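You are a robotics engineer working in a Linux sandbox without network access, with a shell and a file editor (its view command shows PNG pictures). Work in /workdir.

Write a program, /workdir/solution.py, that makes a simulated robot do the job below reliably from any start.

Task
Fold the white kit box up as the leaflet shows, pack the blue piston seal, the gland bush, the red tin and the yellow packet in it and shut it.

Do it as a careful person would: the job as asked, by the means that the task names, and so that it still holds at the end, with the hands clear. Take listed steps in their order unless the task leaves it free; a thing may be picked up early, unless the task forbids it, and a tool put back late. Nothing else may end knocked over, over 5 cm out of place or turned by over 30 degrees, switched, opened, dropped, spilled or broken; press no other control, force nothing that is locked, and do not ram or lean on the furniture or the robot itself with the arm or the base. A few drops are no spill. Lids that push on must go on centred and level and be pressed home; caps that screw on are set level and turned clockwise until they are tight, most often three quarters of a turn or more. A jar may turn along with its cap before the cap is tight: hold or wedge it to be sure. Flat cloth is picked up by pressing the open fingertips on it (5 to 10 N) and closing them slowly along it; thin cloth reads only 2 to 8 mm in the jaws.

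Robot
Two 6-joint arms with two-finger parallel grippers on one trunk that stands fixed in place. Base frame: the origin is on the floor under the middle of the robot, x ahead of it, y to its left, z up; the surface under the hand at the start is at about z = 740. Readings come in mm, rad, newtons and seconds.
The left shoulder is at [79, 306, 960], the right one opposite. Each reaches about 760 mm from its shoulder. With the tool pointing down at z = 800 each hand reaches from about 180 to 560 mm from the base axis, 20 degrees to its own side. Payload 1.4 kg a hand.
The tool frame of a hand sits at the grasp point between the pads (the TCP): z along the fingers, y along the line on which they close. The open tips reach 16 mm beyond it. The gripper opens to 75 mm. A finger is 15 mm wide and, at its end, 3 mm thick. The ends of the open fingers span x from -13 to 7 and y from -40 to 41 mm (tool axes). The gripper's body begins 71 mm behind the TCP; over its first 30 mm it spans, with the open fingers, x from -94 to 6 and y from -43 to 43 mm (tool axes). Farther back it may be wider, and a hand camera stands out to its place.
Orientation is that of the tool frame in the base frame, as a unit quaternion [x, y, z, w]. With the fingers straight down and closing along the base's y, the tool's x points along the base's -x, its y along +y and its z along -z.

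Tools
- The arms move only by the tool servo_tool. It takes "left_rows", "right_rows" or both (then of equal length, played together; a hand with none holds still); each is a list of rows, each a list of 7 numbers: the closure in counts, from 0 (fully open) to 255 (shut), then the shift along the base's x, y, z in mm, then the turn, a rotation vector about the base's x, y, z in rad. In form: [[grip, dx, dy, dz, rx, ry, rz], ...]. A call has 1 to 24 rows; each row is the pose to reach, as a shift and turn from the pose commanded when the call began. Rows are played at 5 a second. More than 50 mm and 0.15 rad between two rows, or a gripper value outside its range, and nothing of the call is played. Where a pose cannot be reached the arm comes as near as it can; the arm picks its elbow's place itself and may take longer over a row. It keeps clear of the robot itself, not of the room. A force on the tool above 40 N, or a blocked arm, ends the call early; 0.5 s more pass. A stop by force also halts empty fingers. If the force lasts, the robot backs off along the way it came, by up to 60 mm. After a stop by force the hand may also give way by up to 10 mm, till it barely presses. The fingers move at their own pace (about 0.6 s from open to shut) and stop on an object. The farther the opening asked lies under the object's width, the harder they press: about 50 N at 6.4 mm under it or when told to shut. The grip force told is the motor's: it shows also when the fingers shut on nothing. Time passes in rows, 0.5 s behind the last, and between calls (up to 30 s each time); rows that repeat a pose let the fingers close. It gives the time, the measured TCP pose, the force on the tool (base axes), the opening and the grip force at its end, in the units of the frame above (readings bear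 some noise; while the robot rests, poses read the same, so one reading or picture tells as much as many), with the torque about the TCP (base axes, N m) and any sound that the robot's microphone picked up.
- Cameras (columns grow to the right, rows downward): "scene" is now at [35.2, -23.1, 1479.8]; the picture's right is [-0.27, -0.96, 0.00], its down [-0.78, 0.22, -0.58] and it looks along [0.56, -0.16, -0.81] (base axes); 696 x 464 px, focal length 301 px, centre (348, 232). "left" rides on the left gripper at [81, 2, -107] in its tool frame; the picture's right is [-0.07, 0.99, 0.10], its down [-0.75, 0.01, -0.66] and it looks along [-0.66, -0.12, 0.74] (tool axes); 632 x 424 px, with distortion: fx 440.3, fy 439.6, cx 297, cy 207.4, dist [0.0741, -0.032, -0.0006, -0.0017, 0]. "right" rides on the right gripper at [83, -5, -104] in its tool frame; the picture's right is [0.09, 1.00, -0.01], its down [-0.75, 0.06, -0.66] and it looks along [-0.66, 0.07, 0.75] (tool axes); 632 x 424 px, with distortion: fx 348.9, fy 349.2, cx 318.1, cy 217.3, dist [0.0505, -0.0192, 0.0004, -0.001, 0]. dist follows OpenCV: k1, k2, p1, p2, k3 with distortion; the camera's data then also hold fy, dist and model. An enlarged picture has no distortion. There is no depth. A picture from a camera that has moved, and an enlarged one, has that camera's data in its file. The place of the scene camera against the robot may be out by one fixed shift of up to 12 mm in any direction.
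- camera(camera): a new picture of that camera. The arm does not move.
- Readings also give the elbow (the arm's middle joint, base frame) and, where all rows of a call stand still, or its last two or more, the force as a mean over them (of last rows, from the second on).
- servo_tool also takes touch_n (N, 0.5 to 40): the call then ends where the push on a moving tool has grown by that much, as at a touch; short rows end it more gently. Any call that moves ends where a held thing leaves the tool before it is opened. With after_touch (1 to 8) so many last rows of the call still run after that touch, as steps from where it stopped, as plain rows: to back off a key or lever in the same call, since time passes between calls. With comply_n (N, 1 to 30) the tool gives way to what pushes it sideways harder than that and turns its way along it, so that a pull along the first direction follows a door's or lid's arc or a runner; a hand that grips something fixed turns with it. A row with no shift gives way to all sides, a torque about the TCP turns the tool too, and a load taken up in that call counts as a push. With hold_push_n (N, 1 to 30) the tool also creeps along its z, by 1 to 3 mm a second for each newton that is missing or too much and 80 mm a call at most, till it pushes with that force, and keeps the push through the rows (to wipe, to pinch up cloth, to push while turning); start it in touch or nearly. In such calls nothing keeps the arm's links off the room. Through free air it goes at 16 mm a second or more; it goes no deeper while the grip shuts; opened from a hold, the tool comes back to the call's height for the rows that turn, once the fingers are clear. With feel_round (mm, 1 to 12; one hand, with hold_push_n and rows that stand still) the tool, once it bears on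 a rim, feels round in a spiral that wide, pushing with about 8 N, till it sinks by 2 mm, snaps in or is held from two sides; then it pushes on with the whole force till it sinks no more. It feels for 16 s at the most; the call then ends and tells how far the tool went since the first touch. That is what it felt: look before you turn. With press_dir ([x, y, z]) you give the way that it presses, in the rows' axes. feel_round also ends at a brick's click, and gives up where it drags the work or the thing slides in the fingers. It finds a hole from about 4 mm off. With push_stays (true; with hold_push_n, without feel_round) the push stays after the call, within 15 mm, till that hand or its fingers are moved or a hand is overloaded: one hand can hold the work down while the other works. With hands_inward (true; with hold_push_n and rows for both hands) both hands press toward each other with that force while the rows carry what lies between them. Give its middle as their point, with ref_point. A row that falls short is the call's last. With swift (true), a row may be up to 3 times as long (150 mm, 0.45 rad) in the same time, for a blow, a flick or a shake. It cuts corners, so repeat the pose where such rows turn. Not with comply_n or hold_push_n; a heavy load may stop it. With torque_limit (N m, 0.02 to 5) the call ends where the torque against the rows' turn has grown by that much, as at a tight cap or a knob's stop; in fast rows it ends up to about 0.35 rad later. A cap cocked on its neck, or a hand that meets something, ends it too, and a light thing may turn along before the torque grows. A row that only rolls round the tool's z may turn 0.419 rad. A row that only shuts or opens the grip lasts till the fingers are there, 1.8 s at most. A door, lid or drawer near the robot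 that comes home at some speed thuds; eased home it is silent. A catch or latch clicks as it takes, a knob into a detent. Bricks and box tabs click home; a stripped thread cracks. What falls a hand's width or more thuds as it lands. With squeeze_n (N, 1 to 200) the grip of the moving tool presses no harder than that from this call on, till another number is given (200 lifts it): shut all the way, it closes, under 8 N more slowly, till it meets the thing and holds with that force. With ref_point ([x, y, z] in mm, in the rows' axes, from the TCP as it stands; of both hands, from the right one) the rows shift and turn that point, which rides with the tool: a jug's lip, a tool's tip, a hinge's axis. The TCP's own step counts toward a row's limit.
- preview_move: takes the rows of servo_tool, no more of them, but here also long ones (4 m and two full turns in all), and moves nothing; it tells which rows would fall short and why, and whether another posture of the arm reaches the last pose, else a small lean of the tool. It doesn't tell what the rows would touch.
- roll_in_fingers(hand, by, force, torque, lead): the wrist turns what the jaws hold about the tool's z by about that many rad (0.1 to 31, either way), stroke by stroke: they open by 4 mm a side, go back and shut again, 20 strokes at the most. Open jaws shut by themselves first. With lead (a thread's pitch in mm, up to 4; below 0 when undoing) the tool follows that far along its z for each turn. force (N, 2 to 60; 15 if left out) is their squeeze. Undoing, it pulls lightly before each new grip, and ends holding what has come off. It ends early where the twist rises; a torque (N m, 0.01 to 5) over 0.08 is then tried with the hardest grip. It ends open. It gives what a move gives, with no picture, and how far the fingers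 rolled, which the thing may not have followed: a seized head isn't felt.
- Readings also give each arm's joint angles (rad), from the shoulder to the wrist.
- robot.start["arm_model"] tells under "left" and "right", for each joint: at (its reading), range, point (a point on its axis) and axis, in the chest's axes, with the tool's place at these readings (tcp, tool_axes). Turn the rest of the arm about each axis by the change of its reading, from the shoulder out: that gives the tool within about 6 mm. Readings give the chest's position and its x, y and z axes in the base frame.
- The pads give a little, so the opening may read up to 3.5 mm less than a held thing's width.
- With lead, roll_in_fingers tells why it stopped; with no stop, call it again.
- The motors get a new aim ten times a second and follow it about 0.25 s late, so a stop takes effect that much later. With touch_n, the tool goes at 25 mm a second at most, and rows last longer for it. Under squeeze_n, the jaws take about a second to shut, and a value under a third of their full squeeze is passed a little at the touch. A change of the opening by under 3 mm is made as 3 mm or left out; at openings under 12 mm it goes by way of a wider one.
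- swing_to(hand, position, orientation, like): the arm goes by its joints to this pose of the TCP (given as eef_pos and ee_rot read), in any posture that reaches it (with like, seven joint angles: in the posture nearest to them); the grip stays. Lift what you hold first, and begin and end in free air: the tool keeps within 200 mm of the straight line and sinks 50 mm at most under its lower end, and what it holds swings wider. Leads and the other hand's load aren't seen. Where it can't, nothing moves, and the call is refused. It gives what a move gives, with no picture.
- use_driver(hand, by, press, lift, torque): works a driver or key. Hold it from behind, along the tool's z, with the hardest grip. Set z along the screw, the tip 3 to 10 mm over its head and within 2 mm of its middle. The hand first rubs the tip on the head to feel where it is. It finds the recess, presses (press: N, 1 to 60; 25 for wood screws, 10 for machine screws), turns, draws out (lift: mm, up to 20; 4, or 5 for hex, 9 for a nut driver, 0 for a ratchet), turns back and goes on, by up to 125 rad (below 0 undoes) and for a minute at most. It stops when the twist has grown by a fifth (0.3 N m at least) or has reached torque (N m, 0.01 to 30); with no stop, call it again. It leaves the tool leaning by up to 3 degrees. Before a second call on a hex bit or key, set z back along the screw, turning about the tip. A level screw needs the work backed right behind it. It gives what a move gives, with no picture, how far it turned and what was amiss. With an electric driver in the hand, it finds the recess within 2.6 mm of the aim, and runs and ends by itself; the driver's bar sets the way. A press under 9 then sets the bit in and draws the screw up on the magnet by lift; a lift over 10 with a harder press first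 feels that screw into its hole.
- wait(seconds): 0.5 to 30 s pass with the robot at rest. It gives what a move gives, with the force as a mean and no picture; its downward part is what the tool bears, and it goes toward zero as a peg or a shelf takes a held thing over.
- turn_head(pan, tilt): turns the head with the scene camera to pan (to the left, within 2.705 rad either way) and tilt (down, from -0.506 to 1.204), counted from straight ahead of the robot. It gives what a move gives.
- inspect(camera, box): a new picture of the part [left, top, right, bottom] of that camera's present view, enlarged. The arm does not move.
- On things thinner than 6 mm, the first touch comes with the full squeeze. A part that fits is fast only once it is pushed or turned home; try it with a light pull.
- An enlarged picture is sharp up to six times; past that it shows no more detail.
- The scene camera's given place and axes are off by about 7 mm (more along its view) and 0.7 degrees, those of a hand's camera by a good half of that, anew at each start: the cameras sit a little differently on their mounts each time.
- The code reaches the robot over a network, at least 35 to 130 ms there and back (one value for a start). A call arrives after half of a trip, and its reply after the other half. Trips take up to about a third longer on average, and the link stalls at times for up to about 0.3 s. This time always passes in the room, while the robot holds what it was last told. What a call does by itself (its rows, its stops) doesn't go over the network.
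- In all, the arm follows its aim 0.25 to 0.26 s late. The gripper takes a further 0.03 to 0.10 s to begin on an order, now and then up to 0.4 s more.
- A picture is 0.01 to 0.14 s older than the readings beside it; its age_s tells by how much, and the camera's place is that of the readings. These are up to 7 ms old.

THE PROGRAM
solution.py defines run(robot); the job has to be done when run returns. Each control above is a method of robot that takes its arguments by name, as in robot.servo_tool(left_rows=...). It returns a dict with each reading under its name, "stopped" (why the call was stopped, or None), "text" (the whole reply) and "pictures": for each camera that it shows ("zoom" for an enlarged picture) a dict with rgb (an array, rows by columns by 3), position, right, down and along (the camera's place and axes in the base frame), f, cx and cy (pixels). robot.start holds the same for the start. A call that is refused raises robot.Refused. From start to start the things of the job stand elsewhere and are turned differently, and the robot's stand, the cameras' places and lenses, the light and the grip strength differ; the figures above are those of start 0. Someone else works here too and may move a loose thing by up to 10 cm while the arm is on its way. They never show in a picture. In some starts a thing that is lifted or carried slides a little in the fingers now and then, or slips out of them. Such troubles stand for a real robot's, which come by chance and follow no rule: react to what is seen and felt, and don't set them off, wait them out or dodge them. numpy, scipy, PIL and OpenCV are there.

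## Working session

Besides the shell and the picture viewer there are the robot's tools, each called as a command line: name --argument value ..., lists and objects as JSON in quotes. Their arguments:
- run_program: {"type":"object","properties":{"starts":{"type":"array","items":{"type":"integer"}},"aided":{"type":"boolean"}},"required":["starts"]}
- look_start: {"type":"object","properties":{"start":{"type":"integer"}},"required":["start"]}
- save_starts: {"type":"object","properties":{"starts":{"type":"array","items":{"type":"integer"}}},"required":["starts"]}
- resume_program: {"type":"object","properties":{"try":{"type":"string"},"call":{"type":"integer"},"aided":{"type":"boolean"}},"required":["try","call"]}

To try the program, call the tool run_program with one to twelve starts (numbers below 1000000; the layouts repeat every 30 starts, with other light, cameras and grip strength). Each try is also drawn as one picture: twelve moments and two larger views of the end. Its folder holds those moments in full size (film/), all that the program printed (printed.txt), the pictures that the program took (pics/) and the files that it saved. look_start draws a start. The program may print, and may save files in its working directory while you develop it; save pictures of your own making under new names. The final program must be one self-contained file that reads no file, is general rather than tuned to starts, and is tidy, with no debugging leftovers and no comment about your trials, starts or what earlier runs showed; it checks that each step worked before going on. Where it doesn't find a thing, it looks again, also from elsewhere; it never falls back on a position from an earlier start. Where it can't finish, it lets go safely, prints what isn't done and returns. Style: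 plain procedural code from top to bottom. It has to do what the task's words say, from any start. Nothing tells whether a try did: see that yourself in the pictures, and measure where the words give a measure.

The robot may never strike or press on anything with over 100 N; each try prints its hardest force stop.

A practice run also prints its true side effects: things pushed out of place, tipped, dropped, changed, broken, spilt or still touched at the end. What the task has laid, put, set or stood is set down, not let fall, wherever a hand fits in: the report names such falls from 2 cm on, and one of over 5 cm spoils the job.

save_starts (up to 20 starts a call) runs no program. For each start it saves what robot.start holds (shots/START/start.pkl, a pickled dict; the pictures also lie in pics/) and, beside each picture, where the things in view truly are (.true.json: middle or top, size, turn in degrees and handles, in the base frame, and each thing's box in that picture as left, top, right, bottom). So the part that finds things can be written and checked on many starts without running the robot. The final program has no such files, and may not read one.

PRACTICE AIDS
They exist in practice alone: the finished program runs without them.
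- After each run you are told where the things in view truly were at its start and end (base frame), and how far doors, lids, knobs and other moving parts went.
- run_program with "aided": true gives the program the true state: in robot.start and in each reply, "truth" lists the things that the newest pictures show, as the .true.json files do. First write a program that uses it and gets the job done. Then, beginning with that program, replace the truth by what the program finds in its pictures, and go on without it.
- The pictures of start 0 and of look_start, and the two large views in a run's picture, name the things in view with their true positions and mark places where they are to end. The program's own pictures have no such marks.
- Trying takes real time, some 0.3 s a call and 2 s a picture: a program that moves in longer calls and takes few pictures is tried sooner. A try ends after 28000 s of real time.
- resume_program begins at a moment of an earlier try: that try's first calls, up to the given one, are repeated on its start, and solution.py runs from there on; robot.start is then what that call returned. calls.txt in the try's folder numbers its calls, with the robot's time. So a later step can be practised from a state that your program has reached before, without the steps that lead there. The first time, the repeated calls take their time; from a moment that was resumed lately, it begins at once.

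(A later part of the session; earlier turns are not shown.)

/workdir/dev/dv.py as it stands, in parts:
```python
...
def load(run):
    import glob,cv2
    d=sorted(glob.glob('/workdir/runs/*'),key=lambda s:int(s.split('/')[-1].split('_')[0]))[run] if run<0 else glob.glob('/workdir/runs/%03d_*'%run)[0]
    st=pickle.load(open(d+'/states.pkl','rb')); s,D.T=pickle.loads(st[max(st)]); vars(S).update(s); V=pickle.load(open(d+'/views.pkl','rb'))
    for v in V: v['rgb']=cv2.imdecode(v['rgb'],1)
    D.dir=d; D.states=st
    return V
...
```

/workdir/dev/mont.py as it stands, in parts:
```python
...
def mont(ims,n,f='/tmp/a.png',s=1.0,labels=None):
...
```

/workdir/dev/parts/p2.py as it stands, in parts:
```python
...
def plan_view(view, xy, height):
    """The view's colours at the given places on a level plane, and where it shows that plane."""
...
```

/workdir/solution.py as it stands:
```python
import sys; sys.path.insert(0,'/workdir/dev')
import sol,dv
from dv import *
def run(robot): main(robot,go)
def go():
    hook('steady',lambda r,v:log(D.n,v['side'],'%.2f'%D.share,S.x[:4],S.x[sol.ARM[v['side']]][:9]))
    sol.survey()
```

run_program --starts '[18,19,6,11,21,29]' --aided true

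```text
start 18: the program ran to its end; ended at 15 s after 14 calls; force stops 0; side effects: none; picture: runs/061_start18/film.png
truly, at the start (base frame, mm): white kit box middle [430.0, -151.0, 745.0], turned -111.0 degrees; blue piston seal middle [495.0, 230.0, 751.0], turned 166.0 degrees; white kit box inside top [432.0, -151.0, 746.0], turned -111.0 degrees; gland bush middle [384.0, -326.0, 752.0], turned -167.0 degrees; red tin middle [427.0, -393.0, 752.0], turned -58.0 degrees; yellow packet middle [304.0, 177.0, 752.0], turned 83.0 degrees; white kit box right front ear middle [298.0, -216.0, 745.0], turned to -0.0 degrees (shut 90.0, open 0.0); white kit box right side middle [391.0, -252.0, 745.0], turned to 0.0 degrees (shut 90.0, open 0.0); white kit box left front ear middle [377.0, -13.0, 745.0], turned to -0.0 degrees (shut 90.0, open 0.0); white kit box front wall middle [340.0, -115.0, 745.0], turned to -0.0 degrees (shut 90.0, open 0.0); white kit box wall top middle [316.0, -106.0, 745.0], turned to -0.0 degrees (shut 90.0, open 0.0); white kit box right back ear middle [480.0, -287.0, 745.0], turned to 0.0 degrees (shut 90.0, open 0.0); white kit box inner wall middle [292.0, -97.0, 745.0], turned to 0.0 degrees (shut 90.0, open 0.0); white kit box back wall middle [521.0, -186.0, 745.0], turned to -0.0 degrees (shut 90.0, open 0.0); white kit box left side middle [470.0, -49.0, 745.0], turned to 0.0 degrees (shut 90.0, open 0.0); white kit box right lid wing middle [573.0, -312.0, 745.0], turned to 0.0 degrees (shut 90.0, open 0.0)
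truly, at the end (base frame, mm): white kit box middle [430.0, -151.0, 745.0], turned -111.0 degrees; blue piston seal middle [495.0, 230.0, 751.0], turned 166.0 degrees; white kit box inside top [432.0, -151.0, 746.0], turned -111.0 degrees; gland bush middle [384.0, -326.0, 752.0], turned -167.0 degrees; red tin middle [427.0, -393.0, 752.0], turned -58.0 degrees; yellow packet middle [304.0, 177.0, 752.0], turned 83.0 degrees; white kit box right front ear middle [298.0, -216.0, 745.0], turned to -0.0 degrees (shut 90.0, open 0.0); white kit box wall top middle [316.0, -106.0, 745.0], turned to -0.0 degrees (shut 90.0, open 0.0); white kit box front wall middle [340.0, -115.0, 745.0], turned to -0.0 degrees (shut 90.0, open 0.0); white kit box inner wall middle [292.0, -97.0, 745.0], turned to 0.0 degrees (shut 90.0, open 0.0); white kit box right side middle [391.0, -252.0, 745.0], turned to 0.0 degrees (shut 90.0, open 0.0); white kit box left front ear middle [377.0, -13.0, 745.0], turned to -0.0 degrees (shut 90.0, open 0.0); white kit box right back ear middle [480.0, -287.0, 745.0], turned to 0.0 degrees (shut 90.0, open 0.0); white kit box left side middle [470.0, -49.0, 745.0], turned to 0.0 degrees (shut 90.0, open 0.0); white kit box back wall middle [521.0, -186.0, 745.0], turned to -0.0 degrees (shut 90.0, open 0.0); white kit box left back ear middle [560.0, -84.0, 745.0], turned to 0.0 degrees (shut 90.0, open 0.0)
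truly, parts that move: white kit box right front ear turns from 90 (shut) to 0 (open) degrees: -0 at the start, -0 to -0 on the way, -0 at the end; white kit box right side turns from 90 (shut) to 0 (open) degrees: 0 at the start, 0 to 0 on the way, 0 at the end; white kit box left front ear turns from 90 (shut) to 0 (open) degrees: -0 at the start, -0 to -0 on the way, -0 at the end; white kit box front wall turns from 90 (shut) to 0 (open) degrees: -0 at the start, -0 to -0 on the way, -0 at the end; white kit box wall top turns from 90 (shut) to 0 (open) degrees: -0 at the start, -0 to -0 on the way, -0 at the end; white kit box right back ear turns from 90 (shut) to 0 (open) degrees: 0 at the start, 0 to 0 on the way, 0 at the end; white kit box inner wall turns from 90 (shut) to 0 (open) degrees: 0 at the start, 0 to 0 on the way, 0 at the end; white kit box back wall turns from 90 (shut) to 0 (open) degrees: -0 at the start, -0 to -0 on the way, -0 at the end

start 19: the program ran to its end; ended at 16 s after 14 calls; force stops 0; side effects: none; picture: runs/061_start19/film.png
truly, at the start (base frame, mm): white kit box middle [507.0, -129.0, 746.0], turned -120.0 degrees; blue piston seal middle [487.0, 108.0, 752.0], turned -118.0 degrees; white kit box inside top [508.0, -130.0, 747.0], turned -120.0 degrees; gland bush middle [387.0, 191.0, 753.0], turned 19.0 degrees; red tin middle [445.0, -426.0, 753.0], turned 14.0 degrees; yellow packet middle [306.0, -287.0, 753.0], turned 54.0 degrees; white kit box inner wall middle [379.0, -54.0, 746.0], turned to 0.0 degrees (shut 90.0, open 0.0); white kit box right front ear middle [366.0, -173.0, 746.0], turned to -0.0 degrees (shut 90.0, open 0.0); white kit box wall top middle [401.0,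 -67.0, 746.0], turned to -0.0 degrees (shut 90.0, open 0.0); white kit box right side middle [452.0, -223.0, 746.0], turned to 0.0 degrees (shut 90.0, open 0.0); white kit box front wall middle [423.0, -80.0, 746.0], turned to -0.0 degrees (shut 90.0, open 0.0); white kit box left front ear middle [476.0, 15.0, 746.0], turned to -0.0 degrees (shut 90.0, open 0.0); white kit box right back ear middle [535.0, -272.0, 746.0], turned to 0.0 degrees (shut 90.0, open 0.0); white kit box left side middle [562.0, -35.0, 746.0], turned to 0.0 degrees (shut 90.0, open 0.0); white kit box back wall middle [590.0, -178.0, 746.0], turned to -0.0 degrees (shut 90.0, open 0.0); white kit box right lid wing middle [622.0, -311.0, 746.0], turned to 0.0 degrees (shut 90.0, open 0.0)
truly, at the end (base frame, mm): white kit box middle [507.0, -129.0, 746.0], turned -120.0 degrees; blue piston seal middle [487.0, 108.0, 752.0], turned -118.0 degrees; white kit box inside top [508.0, -130.0, 747.0], turned -120.0 degrees; gland bush middle [387.0, 191.0, 753.0], turned 19.0 degrees; red tin middle [445.0, -426.0, 753.0], turned 14.0 degrees; yellow packet middle [306.0, -287.0, 753.0], turned 54.0 degrees; white kit box right front ear middle [366.0, -173.0, 746.0], turned to -0.0 degrees (shut 90.0, open 0.0); white kit box right side middle [452.0, -223.0, 746.0], turned to 0.0 degrees (shut 90.0, open 0.0); white kit box inner wall middle [379.0, -54.0, 746.0], turned to 0.0 degrees (shut 90.0, open 0.0); white kit box wall top middle [401.0, -67.0, 746.0], turned to -0.0 degrees (shut 90.0, open 0.0); white kit box front wall middle [423.0, -80.0, 746.0], turned to -0.0 degrees (shut 90.0, open 0.0); white kit box left front ear middle [476.0, 15.0, 746.0], turned to -0.0 degrees (shut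 90.0, open 0.0); white kit box right back ear middle [535.0, -272.0, 746.0], turned to 0.0 degrees (shut 90.0, open 0.0); white kit box back wall middle [590.0, -178.0, 746.0], turned to -0.0 degrees (shut 90.0, open 0.0); white kit box left side middle [562.0, -35.0, 746.0], turned to 0.0 degrees (shut 90.0, open 0.0); white kit box right lid wing middle [622.0, -311.0, 746.0], turned to 0.0 degrees (shut 90.0, open 0.0)
truly, parts that move: white kit box inner wall turns from 90 (shut) to 0 (open) degrees: 0 at the start, 0 to 0 on the way, 0 at the end; white kit box right front ear turns from 90 (shut) to 0 (open) degrees: -0 at the start, -0 to -0 on the way, -0 at the end; white kit box wall top turns from 90 (shut) to 0 (open) degrees: -0 at the start, -0 to -0 on the way, -0 at the end; white kit box right side turns from 90 (shut) to 0 (open) degrees: 0 at the start, 0 to 0 on the way, 0 at the end; white kit box front wall turns from 90 (shut) to 0 (open) degrees: -0 at the start, -0 to -0 on the way, -0 at the end; white kit box left front ear turns from 90 (shut) to 0 (open) degrees: -0 at the start, -0 to -0 on the way, -0 at the end; white kit box right back ear turns from 90 (shut) to 0 (open) degrees: 0 at the start, 0 to 0 on the way, 0 at the end; white kit box left side turns from 90 (shut) to 0 (open) degrees: 0 at the start, 0 to 0 on the way, 0 at the end

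start 6: the program ran to its end; ended at 19 s after 17 calls; force stops 0; side effects: none; picture: runs/061_start6/film.png
truly, at the start (base frame, mm): white kit box middle [310.0, 225.0, 746.0], turned -68.0 degrees; blue piston seal middle [187.0, 499.0, 752.0], turned 3.0 degrees; white kit box inside top [312.0, 225.0, 747.0], turned -68.0 degrees; gland bush middle [292.0, 428.0, 753.0], turned -78.0 degrees; red tin middle [342.0, -155.0, 753.0], turned 55.0 degrees; yellow packet middle [426.0, -30.0, 753.0], turned 45.0 degrees; white kit box right front ear middle [258.0, 87.0, 746.0], turned to -0.0 degrees (shut 90.0, open 0.0); white kit box right side middle [350.0, 123.0, 746.0], turned to 0.0 degrees (shut 90.0, open 0.0); white kit box left side middle [270.0, 326.0, 746.0], turned to 0.0 degrees (shut 90.0, open 0.0); white kit box left front ear middle [178.0, 290.0, 746.0], turned to -0.0 degrees (shut 90.0, open 0.0); white kit box wall top middle [196.0, 180.0, 746.0], turned to -0.0 degrees (shut 90.0, open 0.0); white kit box front wall middle [220.0, 189.0, 746.0], turned to -0.0 degrees (shut 90.0, open 0.0); white kit box inner wall middle [172.0, 170.0, 746.0], turned to 0.0 degrees (shut 90.0, open 0.0); white kit box left back ear middle [359.0, 361.0, 746.0], turned to 0.0 degrees (shut 90.0, open 0.0); white kit box right back ear middle [439.0, 159.0, 746.0], turned to 0.0 degrees (shut 90.0, open 0.0); white kit box back wall middle [400.0, 260.0, 746.0], turned to -0.0 degrees (shut 90.0, open 0.0)
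truly, at the end (base frame, mm): white kit box middle [310.0, 225.0, 746.0], turned -68.0 degrees; blue piston seal middle [187.0, 499.0, 752.0], turned 3.0 degrees; white kit box inside top [312.0, 225.0, 747.0], turned -68.0 degrees; gland bush middle [292.0, 428.0, 753.0], turned -78.0 degrees; red tin middle [342.0, -155.0, 753.0], turned 55.0 degrees; yellow packet middle [426.0, -30.0, 753.0], turned 45.0 degrees; white kit box right side middle [350.0, 123.0, 746.0], turned to 0.0 degrees (shut 90.0, open 0.0); white kit box front wall middle [220.0, 189.0, 746.0], turned to -0.0 degrees (shut 90.0, open 0.0); white kit box wall top middle [196.0, 180.0, 746.0], turned to -0.0 degrees (shut 90.0, open 0.0); white kit box right front ear middle [258.0, 87.0, 746.0], turned to -0.0 degrees (shut 90.0, open 0.0); white kit box back wall middle [400.0, 260.0, 746.0], turned to -0.0 degrees (shut 90.0, open 0.0); white kit box inner wall middle [172.0, 170.0, 746.0], turned to 0.0 degrees (shut 90.0, open 0.0); white kit box right back ear middle [439.0, 159.0, 746.0], turned to 0.0 degrees (shut 90.0, open 0.0); white kit box left side middle [270.0, 326.0, 746.0], turned to 0.0 degrees (shut 90.0, open 0.0); white kit box left front ear middle [178.0, 290.0, 746.0], turned to -0.0 degrees (shut 90.0, open 0.0); white kit box left back ear middle [359.0, 361.0, 746.0], turned to 0.0 degrees (shut 90.0, open 0.0)
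truly, parts that move: white kit box right front ear turns from 90 (shut) to 0 (open) degrees: -0 at the start, -0 to -0 on the way, -0 at the end; white kit box right side turns from 90 (shut) to 0 (open) degrees: 0 at the start, 0 to 0 on the way, 0 at the end; white kit box left side turns from 90 (shut) to 0 (open) degrees: 0 at the start, 0 to 0 on the way, 0 at the end; white kit box left front ear turns from 90 (shut) to 0 (open) degrees: -0 at the start, -0 to -0 on the way, -0 at the end; white kit box wall top turns from 90 (shut) to 0 (open) degrees: -0 at the start, -0 to -0 on the way, -0 at the end; white kit box front wall turns from 90 (shut) to 0 (open) degrees: -0 at the start, -0 to -0 on the way, -0 at the end; white kit box inner wall turns from 90 (shut) to 0 (open) degrees: 0 at the start, 0 to 0 on the way, 0 at the end; white kit box left back ear turns from 90 (shut) to 0 (open) degrees: 0 at the start, 0 to 0 on the way, 0 at the end

start 11: the program ran to its end; ended at 14 s after 14 calls; force stops 0; side effects: none; picture: runs/061_start11/film.png
truly, at the start (base frame, mm): white kit box middle [448.0, -66.0, 750.0], turned -123.0 degrees; blue piston seal middle [576.0, 135.0, 756.0], turned -129.0 degrees; white kit box inside top [449.0, -67.0, 752.0], turned -123.0 degrees; gland bush middle [542.0, 288.0, 758.0], turned 174.0 degrees; red tin middle [295.0, -173.0, 758.0], turned -42.0 degrees; yellow packet middle [344.0, -364.0, 757.0], turned -32.0 degrees; white kit box right side middle [389.0, -158.0, 750.0], turned to 0.0 degrees (shut 90.0, open 0.0); white kit box right front ear middle [306.0, -105.0, 750.0], turned to -0.0 degrees (shut 90.0, open 0.0); white kit box right back ear middle [470.0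, -210.0, 750.0], turned to 0.0 degrees (shut 90.0, open 0.0); white kit box front wall middle [366.0, -14.0, 750.0], turned to -0.0 degrees (shut 90.0, open 0.0); white kit box wall top middle [345.0, 0.0, 750.0], turned to -0.0 degrees (shut 90.0, open 0.0); white kit box back wall middle [529.0, -118.0, 750.0], turned to -0.0 degrees (shut 90.0, open 0.0); white kit box inner wall middle [323.0, 13.0, 750.0], turned to 0.0 degrees (shut 90.0, open 0.0); white kit box right lid wing middle [556.0, -253.0, 750.0], turned to 0.0 degrees (shut 90.0, open 0.0); white kit box lid middle [607.0, -168.0, 750.0], turned to 0.0 degrees (shut 90.0, open 0.0); white kit box left side middle [507.0, 26.0, 750.0], turned to 0.0 degrees (shut 90.0, open 0.0)
truly, at the end (base frame, mm): white kit box middle [448.0, -66.0, 750.0], turned -123.0 degrees; blue piston seal middle [576.0, 135.0, 756.0], turned -129.0 degrees; white kit box inside top [449.0, -67.0, 752.0], turned -123.0 degrees; red tin middle [295.0, -173.0, 758.0], turned -42.0 degrees; yellow packet middle [344.0, -364.0, 757.0], turned -32.0 degrees; white kit box right front ear middle [306.0, -105.0, 750.0], turned to -0.0 degrees (shut 90.0, open 0.0); white kit box right side middle [389.0, -158.0, 750.0], turned to 0.0 degrees (shut 90.0, open 0.0); white kit box left front ear middle [423.0, 79.0, 750.0], turned to -0.0 degrees (shut 90.0, open 0.0); white kit box right back ear middle [470.0, -210.0, 750.0], turned to 0.0 degrees (shut 90.0, open 0.0); white kit box inner wall middle [323.0, 13.0, 750.0], turned to 0.0 degrees (shut 90.0, open 0.0); white kit box front wall middle [366.0, -14.0, 750.0], turned to -0.0 degrees (shut 90.0, open 0.0); white kit box wall top middle [345.0, 0.0, 750.0], turned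 to -0.0 degrees (shut 90.0, open 0.0); white kit box back wall middle [529.0, -118.0, 750.0], turned to -0.0 degrees (shut 90.0, open 0.0); white kit box right lid wing middle [556.0, -253.0, 750.0], turned to 0.0 degrees (shut 90.0, open 0.0); white kit box left side middle [507.0, 26.0, 750.0], turned to 0.0 degrees (shut 90.0, open 0.0); white kit box lid middle [607.0, -168.0, 750.0], turned to 0.0 degrees (shut 90.0, open 0.0)
truly, parts that move: white kit box right side turns from 90 (shut) to 0 (open) degrees: 0 at the start, 0 to 0 on the way, 0 at the end; white kit box right front ear turns from 90 (shut) to 0 (open) degrees: -0 at the start, -0 to -0 on the way, -0 at the end; white kit box right back ear turns from 90 (shut) to 0 (open) degrees: 0 at the start, 0 to 0 on the way, 0 at the end; white kit box front wall turns from 90 (shut) to 0 (open) degrees: -0 at the start, -0 to -0 on the way, -0 at the end; white kit box wall top turns from 90 (shut) to 0 (open) degrees: -0 at the start, -0 to -0 on the way, -0 at the end; white kit box back wall turns from 90 (shut) to 0 (open) degrees: -0 at the start, -0 to -0 on the way, -0 at the end; white kit box inner wall turns from 90 (shut) to 0 (open) degrees: 0 at the start, 0 to 0 on the way, 0 at the end; white kit box right lid wing turns from 90 (shut) to 0 (open) degrees: 0 at the start, 0 to 0 on the way, 0 at the end

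start 21: the program ran to its end; ended at 16 s after 16 calls; force stops 0; side effects: none; picture: runs/061_start21/film.png
truly, at the start (base frame, mm): white kit box middle [364.0, 62.0, 736.0], turned -83.0 degrees; blue piston seal middle [416.0, -168.0, 744.0], turned 103.0 degrees; white kit box inside top [365.0, 62.0, 738.0], turned -83.0 degrees; gland bush middle [471.0, 407.0, 744.0], turned 131.0 degrees; red tin middle [321.0, -132.0, 744.0], turned 78.0 degrees; yellow packet middle [315.0, 441.0, 745.0], turned -47.0 degrees; white kit box right front ear middle [278.0, -58.0, 736.0], turned to -0.0 degrees (shut 90.0, open 0.0); white kit box front wall middle [268.0, 50.0, 736.0], turned to -0.0 degrees (shut 90.0, open 0.0); white kit box wall top middle [242.0, 47.0, 736.0], turned to -0.0 degrees (shut 90.0, open 0.0); white kit box inner wall middle [217.0, 44.0, 736.0], turned to 0.0 degrees (shut 90.0, open 0.0); white kit box right side middle [377.0, -47.0, 736.0], turned to 0.0 degrees (shut 90.0, open 0.0); white kit box right back ear middle [472.0, -35.0, 736.0], turned to 0.0 degrees (shut 90.0, open 0.0); white kit box left front ear middle [252.0, 158.0, 736.0], turned to -0.0 degrees (shut 90.0, open 0.0); white kit box left side middle [351.0, 170.0, 736.0], turned to 0.0 degrees (shut 90.0, open 0.0); white kit box back wall middle [460.0, 73.0, 736.0], turned to -0.0 degrees (shut 90.0, open 0.0); white kit box left back ear middle [446.0, 181.0, 736.0], turned to 0.0 degrees (shut 90.0, open 0.0)
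truly, at the end (base frame, mm): white kit box middle [364.0, 62.0, 736.0], turned -83.0 degrees; blue piston seal middle [416.0, -168.0, 744.0], turned 103.0 degrees; white kit box inside top [365.0, 62.0, 738.0], turned -83.0 degrees; gland bush middle [471.0, 407.0, 744.0], turned 131.0 degrees; red tin middle [321.0, -132.0, 744.0], turned 78.0 degrees; yellow packet middle [315.0, 441.0, 745.0], turned -47.0 degrees; white kit box left front ear middle [252.0, 158.0, 736.0], turned to -0.0 degrees (shut 90.0, open 0.0); white kit box left side middle [351.0, 170.0, 736.0], turned to 0.0 degrees (shut 90.0, open 0.0); white kit box right front ear middle [278.0, -58.0, 736.0], turned to -0.0 degrees (shut 90.0, open 0.0); white kit box front wall middle [268.0, 50.0, 736.0], turned to -0.0 degrees (shut 90.0, open 0.0); white kit box wall top middle [242.0, 47.0, 736.0], turned to -0.0 degrees (shut 90.0, open 0.0); white kit box left back ear middle [446.0, 181.0, 736.0], turned to 0.0 degrees (shut 90.0, open 0.0); white kit box inner wall middle [217.0, 44.0, 736.0], turned to 0.0 degrees (shut 90.0, open 0.0); white kit box right side middle [377.0, -47.0, 736.0], turned to 0.0 degrees (shut 90.0, open 0.0); white kit box back wall middle [460.0, 73.0, 736.0], turned to -0.0 degrees (shut 90.0, open 0.0); white kit box right back ear middle [472.0, -35.0, 736.0], turned to 0.0 degrees (shut 90.0, open 0.0)
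truly, parts that move: white kit box right front ear turns from 90 (shut) to 0 (open) degrees: -0 at the start, -0 to -0 on the way, -0 at the end; white kit box front wall turns from 90 (shut) to 0 (open) degrees: -0 at the start, -0 to -0 on the way, -0 at the end; white kit box wall top turns from 90 (shut) to 0 (open) degrees: -0 at the start, -0 to -0 on the way, -0 at the end; white kit box inner wall turns from 90 (shut) to 0 (open) degrees: 0 at the start, 0 to 0 on the way, 0 at the end; white kit box right side turns from 90 (shut) to 0 (open) degrees: 0 at the start, 0 to 0 on the way, 0 at the end; white kit box right back ear turns from 90 (shut) to 0 (open) degrees: 0 at the start, 0 to 0 on the way, 0 at the end; white kit box left front ear turns from 90 (shut) to 0 (open) degrees: -0 at the start, -0 to -0 on the way, -0 at the end; white kit box left side turns from 90 (shut) to 0 (open) degrees: 0 at the start, 0 to 0 on the way, 0 at the end

start 29: the program ran to its end; ended at 16 s after 16 calls; force stops 0; side effects: none; picture: runs/061_start29/film.png
truly, at the start (base frame, mm): white kit box middle [344.0, 98.0, 737.0], turned -95.0 degrees; blue piston seal middle [433.0, -125.0, 744.0], turned 14.0 degrees; white kit box inside top [345.0, 98.0, 738.0], turned -95.0 degrees; gland bush middle [354.0, 290.0, 744.0], turned 128.0 degrees; red tin middle [433.0, 451.0, 744.0], turned -1.0 degrees; yellow packet middle [329.0, -226.0, 744.0], turned -88.0 degrees; white kit box right front ear middle [235.0, -2.0, 737.0], turned to -0.0 degrees (shut 90.0, open 0.0); white kit box right side middle [334.0, -11.0, 737.0], turned to 0.0 degrees (shut 90.0, open 0.0); white kit box right back ear middle [429.0, -19.0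, 737.0], turned to 0.0 degrees (shut 90.0, open 0.0); white kit box front wall middle [247.0, 107.0, 737.0], turned to -0.0 degrees (shut 90.0, open 0.0); white kit box left front ear middle [255.0, 215.0, 737.0], turned to -0.0 degrees (shut 90.0, open 0.0); white kit box wall top middle [222.0, 109.0, 737.0], turned to -0.0 degrees (shut 90.0, open 0.0); white kit box inner wall middle [196.0, 111.0, 737.0], turned to 0.0 degrees (shut 90.0, open 0.0); white kit box left side middle [354.0, 206.0, 737.0], turned to 0.0 degrees (shut 90.0, open 0.0); white kit box back wall middle [440.0, 89.0, 737.0], turned to -0.0 degrees (shut 90.0, open 0.0); white kit box left back ear middle [449.0, 197.0, 737.0], turned to 0.0 degrees (shut 90.0, open 0.0)
truly, at the end (base frame, mm): white kit box middle [344.0, 98.0, 737.0], turned -95.0 degrees; blue piston seal middle [433.0, -125.0, 744.0], turned 14.0 degrees; white kit box inside top [345.0, 98.0, 738.0], turned -95.0 degrees; gland bush middle [354.0, 290.0, 744.0], turned 128.0 degrees; red tin middle [433.0, 451.0, 744.0], turned -1.0 degrees; yellow packet middle [329.0, -226.0, 744.0], turned -88.0 degrees; white kit box left front ear middle [255.0, 215.0, 737.0], turned to -0.0 degrees (shut 90.0, open 0.0); white kit box left side middle [354.0, 206.0, 737.0], turned to 0.0 degrees (shut 90.0, open 0.0); white kit box front wall middle [247.0, 107.0, 737.0], turned to -0.0 degrees (shut 90.0, open 0.0); white kit box wall top middle [222.0, 109.0, 737.0], turned to -0.0 degrees (shut 90.0, open 0.0); white kit box inner wall middle [196.0, 111.0, 737.0], turned to 0.0 degrees (shut 90.0, open 0.0); white kit box left back ear middle [449.0, 197.0, 737.0], turned to 0.0 degrees (shut 90.0, open 0.0); white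 kit box back wall middle [440.0, 89.0, 737.0], turned to -0.0 degrees (shut 90.0, open 0.0); white kit box right side middle [334.0, -11.0, 737.0], turned to 0.0 degrees (shut 90.0, open 0.0); white kit box right front ear middle [235.0, -2.0, 737.0], turned to -0.0 degrees (shut 90.0, open 0.0); white kit box right back ear middle [429.0, -19.0, 737.0], turned to 0.0 degrees (shut 90.0, open 0.0)
truly, parts that move: white kit box right front ear turns from 90 (shut) to 0 (open) degrees: -0 at the start, -0 to -0 on the way, -0 at the end; white kit box right side turns from 90 (shut) to 0 (open) degrees: 0 at the start, 0 to 0 on the way, 0 at the end; white kit box right back ear turns from 90 (shut) to 0 (open) degrees: 0 at the start, 0 to 0 on the way, 0 at the end; white kit box front wall turns from 90 (shut) to 0 (open) degrees: -0 at the start, -0 to -0 on the way, -0 at the end; white kit box left front ear turns from 90 (shut) to 0 (open) degrees: -0 at the start, -0 to -0 on the way, -0 at the end; white kit box wall top turns from 90 (shut) to 0 (open) degrees: -0 at the start, -0 to -0 on the way, -0 at the end; white kit box inner wall turns from 90 (shut) to 0 (open) degrees: 0 at the start, 0 to 0 on the way, 0 at the end; white kit box left side turns from 90 (shut) to 0 (open) degrees: 0 at the start, 0 to 0 on the way, 0 at the end
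```

```bash
cd /workdir; for d in $(ls -d runs/* | tail -6); do echo $d; cut -c1-130 $d/log.txt | awk '{if(NR<5)printf "%s ",$3; else print}'; done; python3 - <<'E'
import sys; sys.path.insert(0,'/workdir/dev')
from dv import *; from mont import mont
ims=[]
for r in range(-6,0):
    V=load(r); rgb,sh=sol.plan_view(V[0],sol.PLAN,0); rgb[~sh]*=.5; ims.append(rgb[::-1,::-1].astype('u1'))
mont(ims,3,s=1.5)
E
```

```text
runs/061_start11
0.90 0.80 0.88 0.94 13 -1 0.84 [ 438.3  -74.8 -123.   749.6] [ 0.9 -1.3  0.7 -0.1 -0.8 -2.2 -3.8 -3.7  0. ]
14 1 0.93 [ 438.6  -74.2 -122.9  751. ] [-1.8 -0.   1.2  2.1 -2.2  1.8  1.6 -4.2  0. ]
14 end real18 t14 [448, -66, -123, 0] 
runs/061_start18
0.81 0.94 0.71 0.93 13 -1 0.84 [ 429.9 -151.5 -111.1  749.9] [ 0.4 -0.7 -0.6  2.3  1.3 -0.7  1.9 -1.6  0.8]
14 1 0.94 [ 430.2 -151.4 -111.1  749.3] [  0.5  -1.2  -0.3  -2.9  -0.1  -1.8 -13.4  -2.6  -0.2]
14 end real20 t14 [430, -151, -111, 0] 
runs/061_start19
0.86 0.93 0.84 0.92 13 -1 0.85 [ 501.4 -128.7 -120.5  746. ] [ 0.7 -0.8  0.3 -2.   1.8  2.2 -5.1  2.5 -0.4]
14 1 0.90 [ 500.3 -128.1 -120.5  747.6] [ 0.1 -0.5  1.5  0.2  1.   0.9  3.   3.9 -0.8]
14 end real19 t15 [507, -129, -120, 0] 
runs/061_start21
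0.88 0.88 0.81 0.86 13 -1 0.93 [368.4  60.6 -83.  736.5] [-0.8 -0.3  0.2  0.  -1.8 -0.8  3.5 -2.3 -0.1]
14 1 0.93 [368.4  60.6 -83.  736.5] [-0.3  0.3 -0.3 -0.   1.3  2.1  2.4  0.5 -0. ]
16 end real23 t15 [364, 62, -83, 0] 
runs/061_start29
0.89 0.93 0.87 0.84 13 -1 0.94 [347.5  95.4 -95.4 740.8] [ 0.3 -1.1 -0.8 -1.  -2.6  0.5 -5.3  8.8  0.4]
14 1 0.94 [347.5  95.4 -95.4 740.8] [-0.4  0.7 -0.4  0.6 -0.6 -0.1  2.5  0.3  0.2]
16 end real23 t14 [344, 98, -95, 0] 
runs/061_start6
0.80 0.88 0.91 0.91 16 -1 0.90 [300.9 231.1 -67.8 745.7] [-0.8 -0.1  1.   1.6  1.1  0.7  1.8  1.  -0.3]
17 1 0.82 [299.9 230.5 -67.9 745.5] [-0.2 -0.2  0.4  1.3  1.2 -0.4  1.5  2.8  0.3]
17 end real26 t19 [310, 225, -68, 0] 
```

View /tmp/a.png

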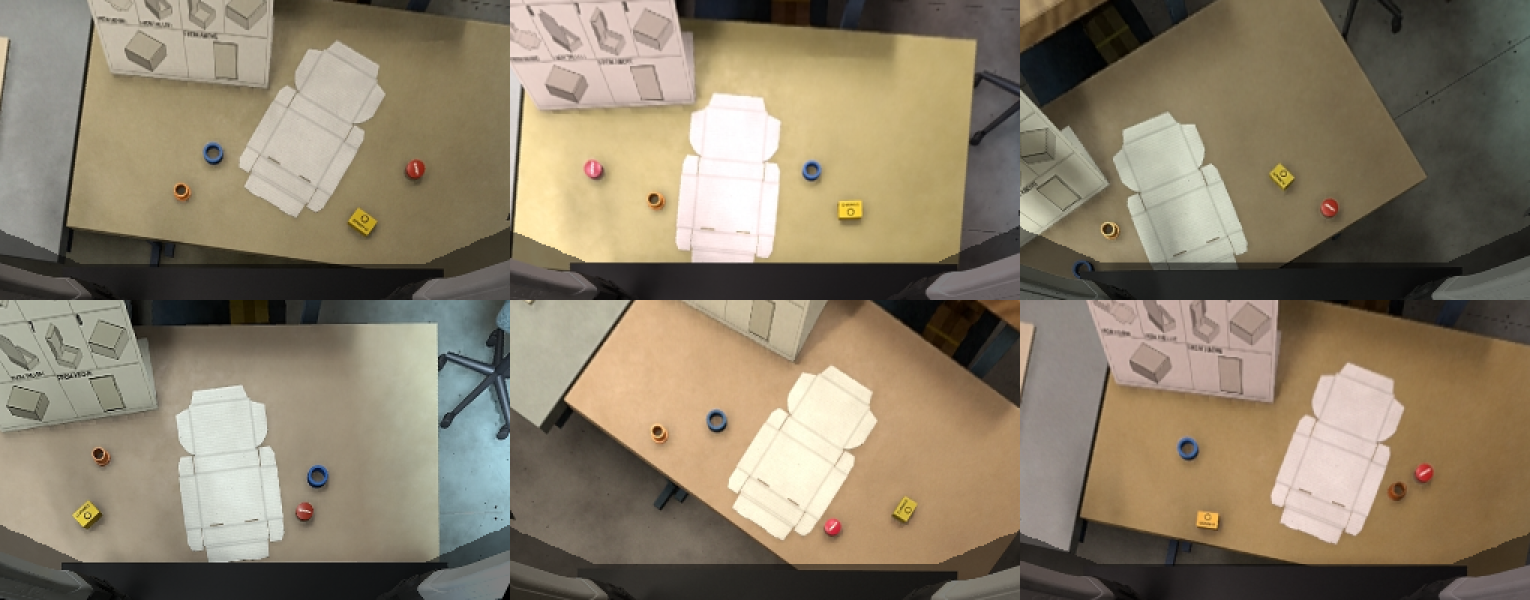

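```bash
cd /workdir && ls dev dev/parts && wc -l dev/*.py dev/parts/*.py
```

```text
dev:
H.npy
__pycache__
build.py
bx.py
col.py
dry.py
dv.py
hs.py
kin.py
mo.py
mont.py
old_roll.txt
opt.py
parts
shape.py
sol.py
st.py
v.py
vis0.py

dev/parts:
p1.py
p2.py
p3.py
p9.py
     2 dev/build.py
    32 dev/bx.py
    19 dev/col.py
     5 dev/dry.py
    75 dev/dv.py
     8 dev/hs.py
    36 dev/kin.py
   142 dev/mo.py
    10 dev/mont.py
    21 dev/opt.py
    23 dev/shape.py
   719 dev/sol.py
   188 dev/st.py
    10 dev/v.py
    48 dev/vis0.py
   343 dev/parts/p1.py
   293 dev/parts/p2.py
    68 dev/parts/p3.py
    15 dev/parts/p9.py
  2057 total
```

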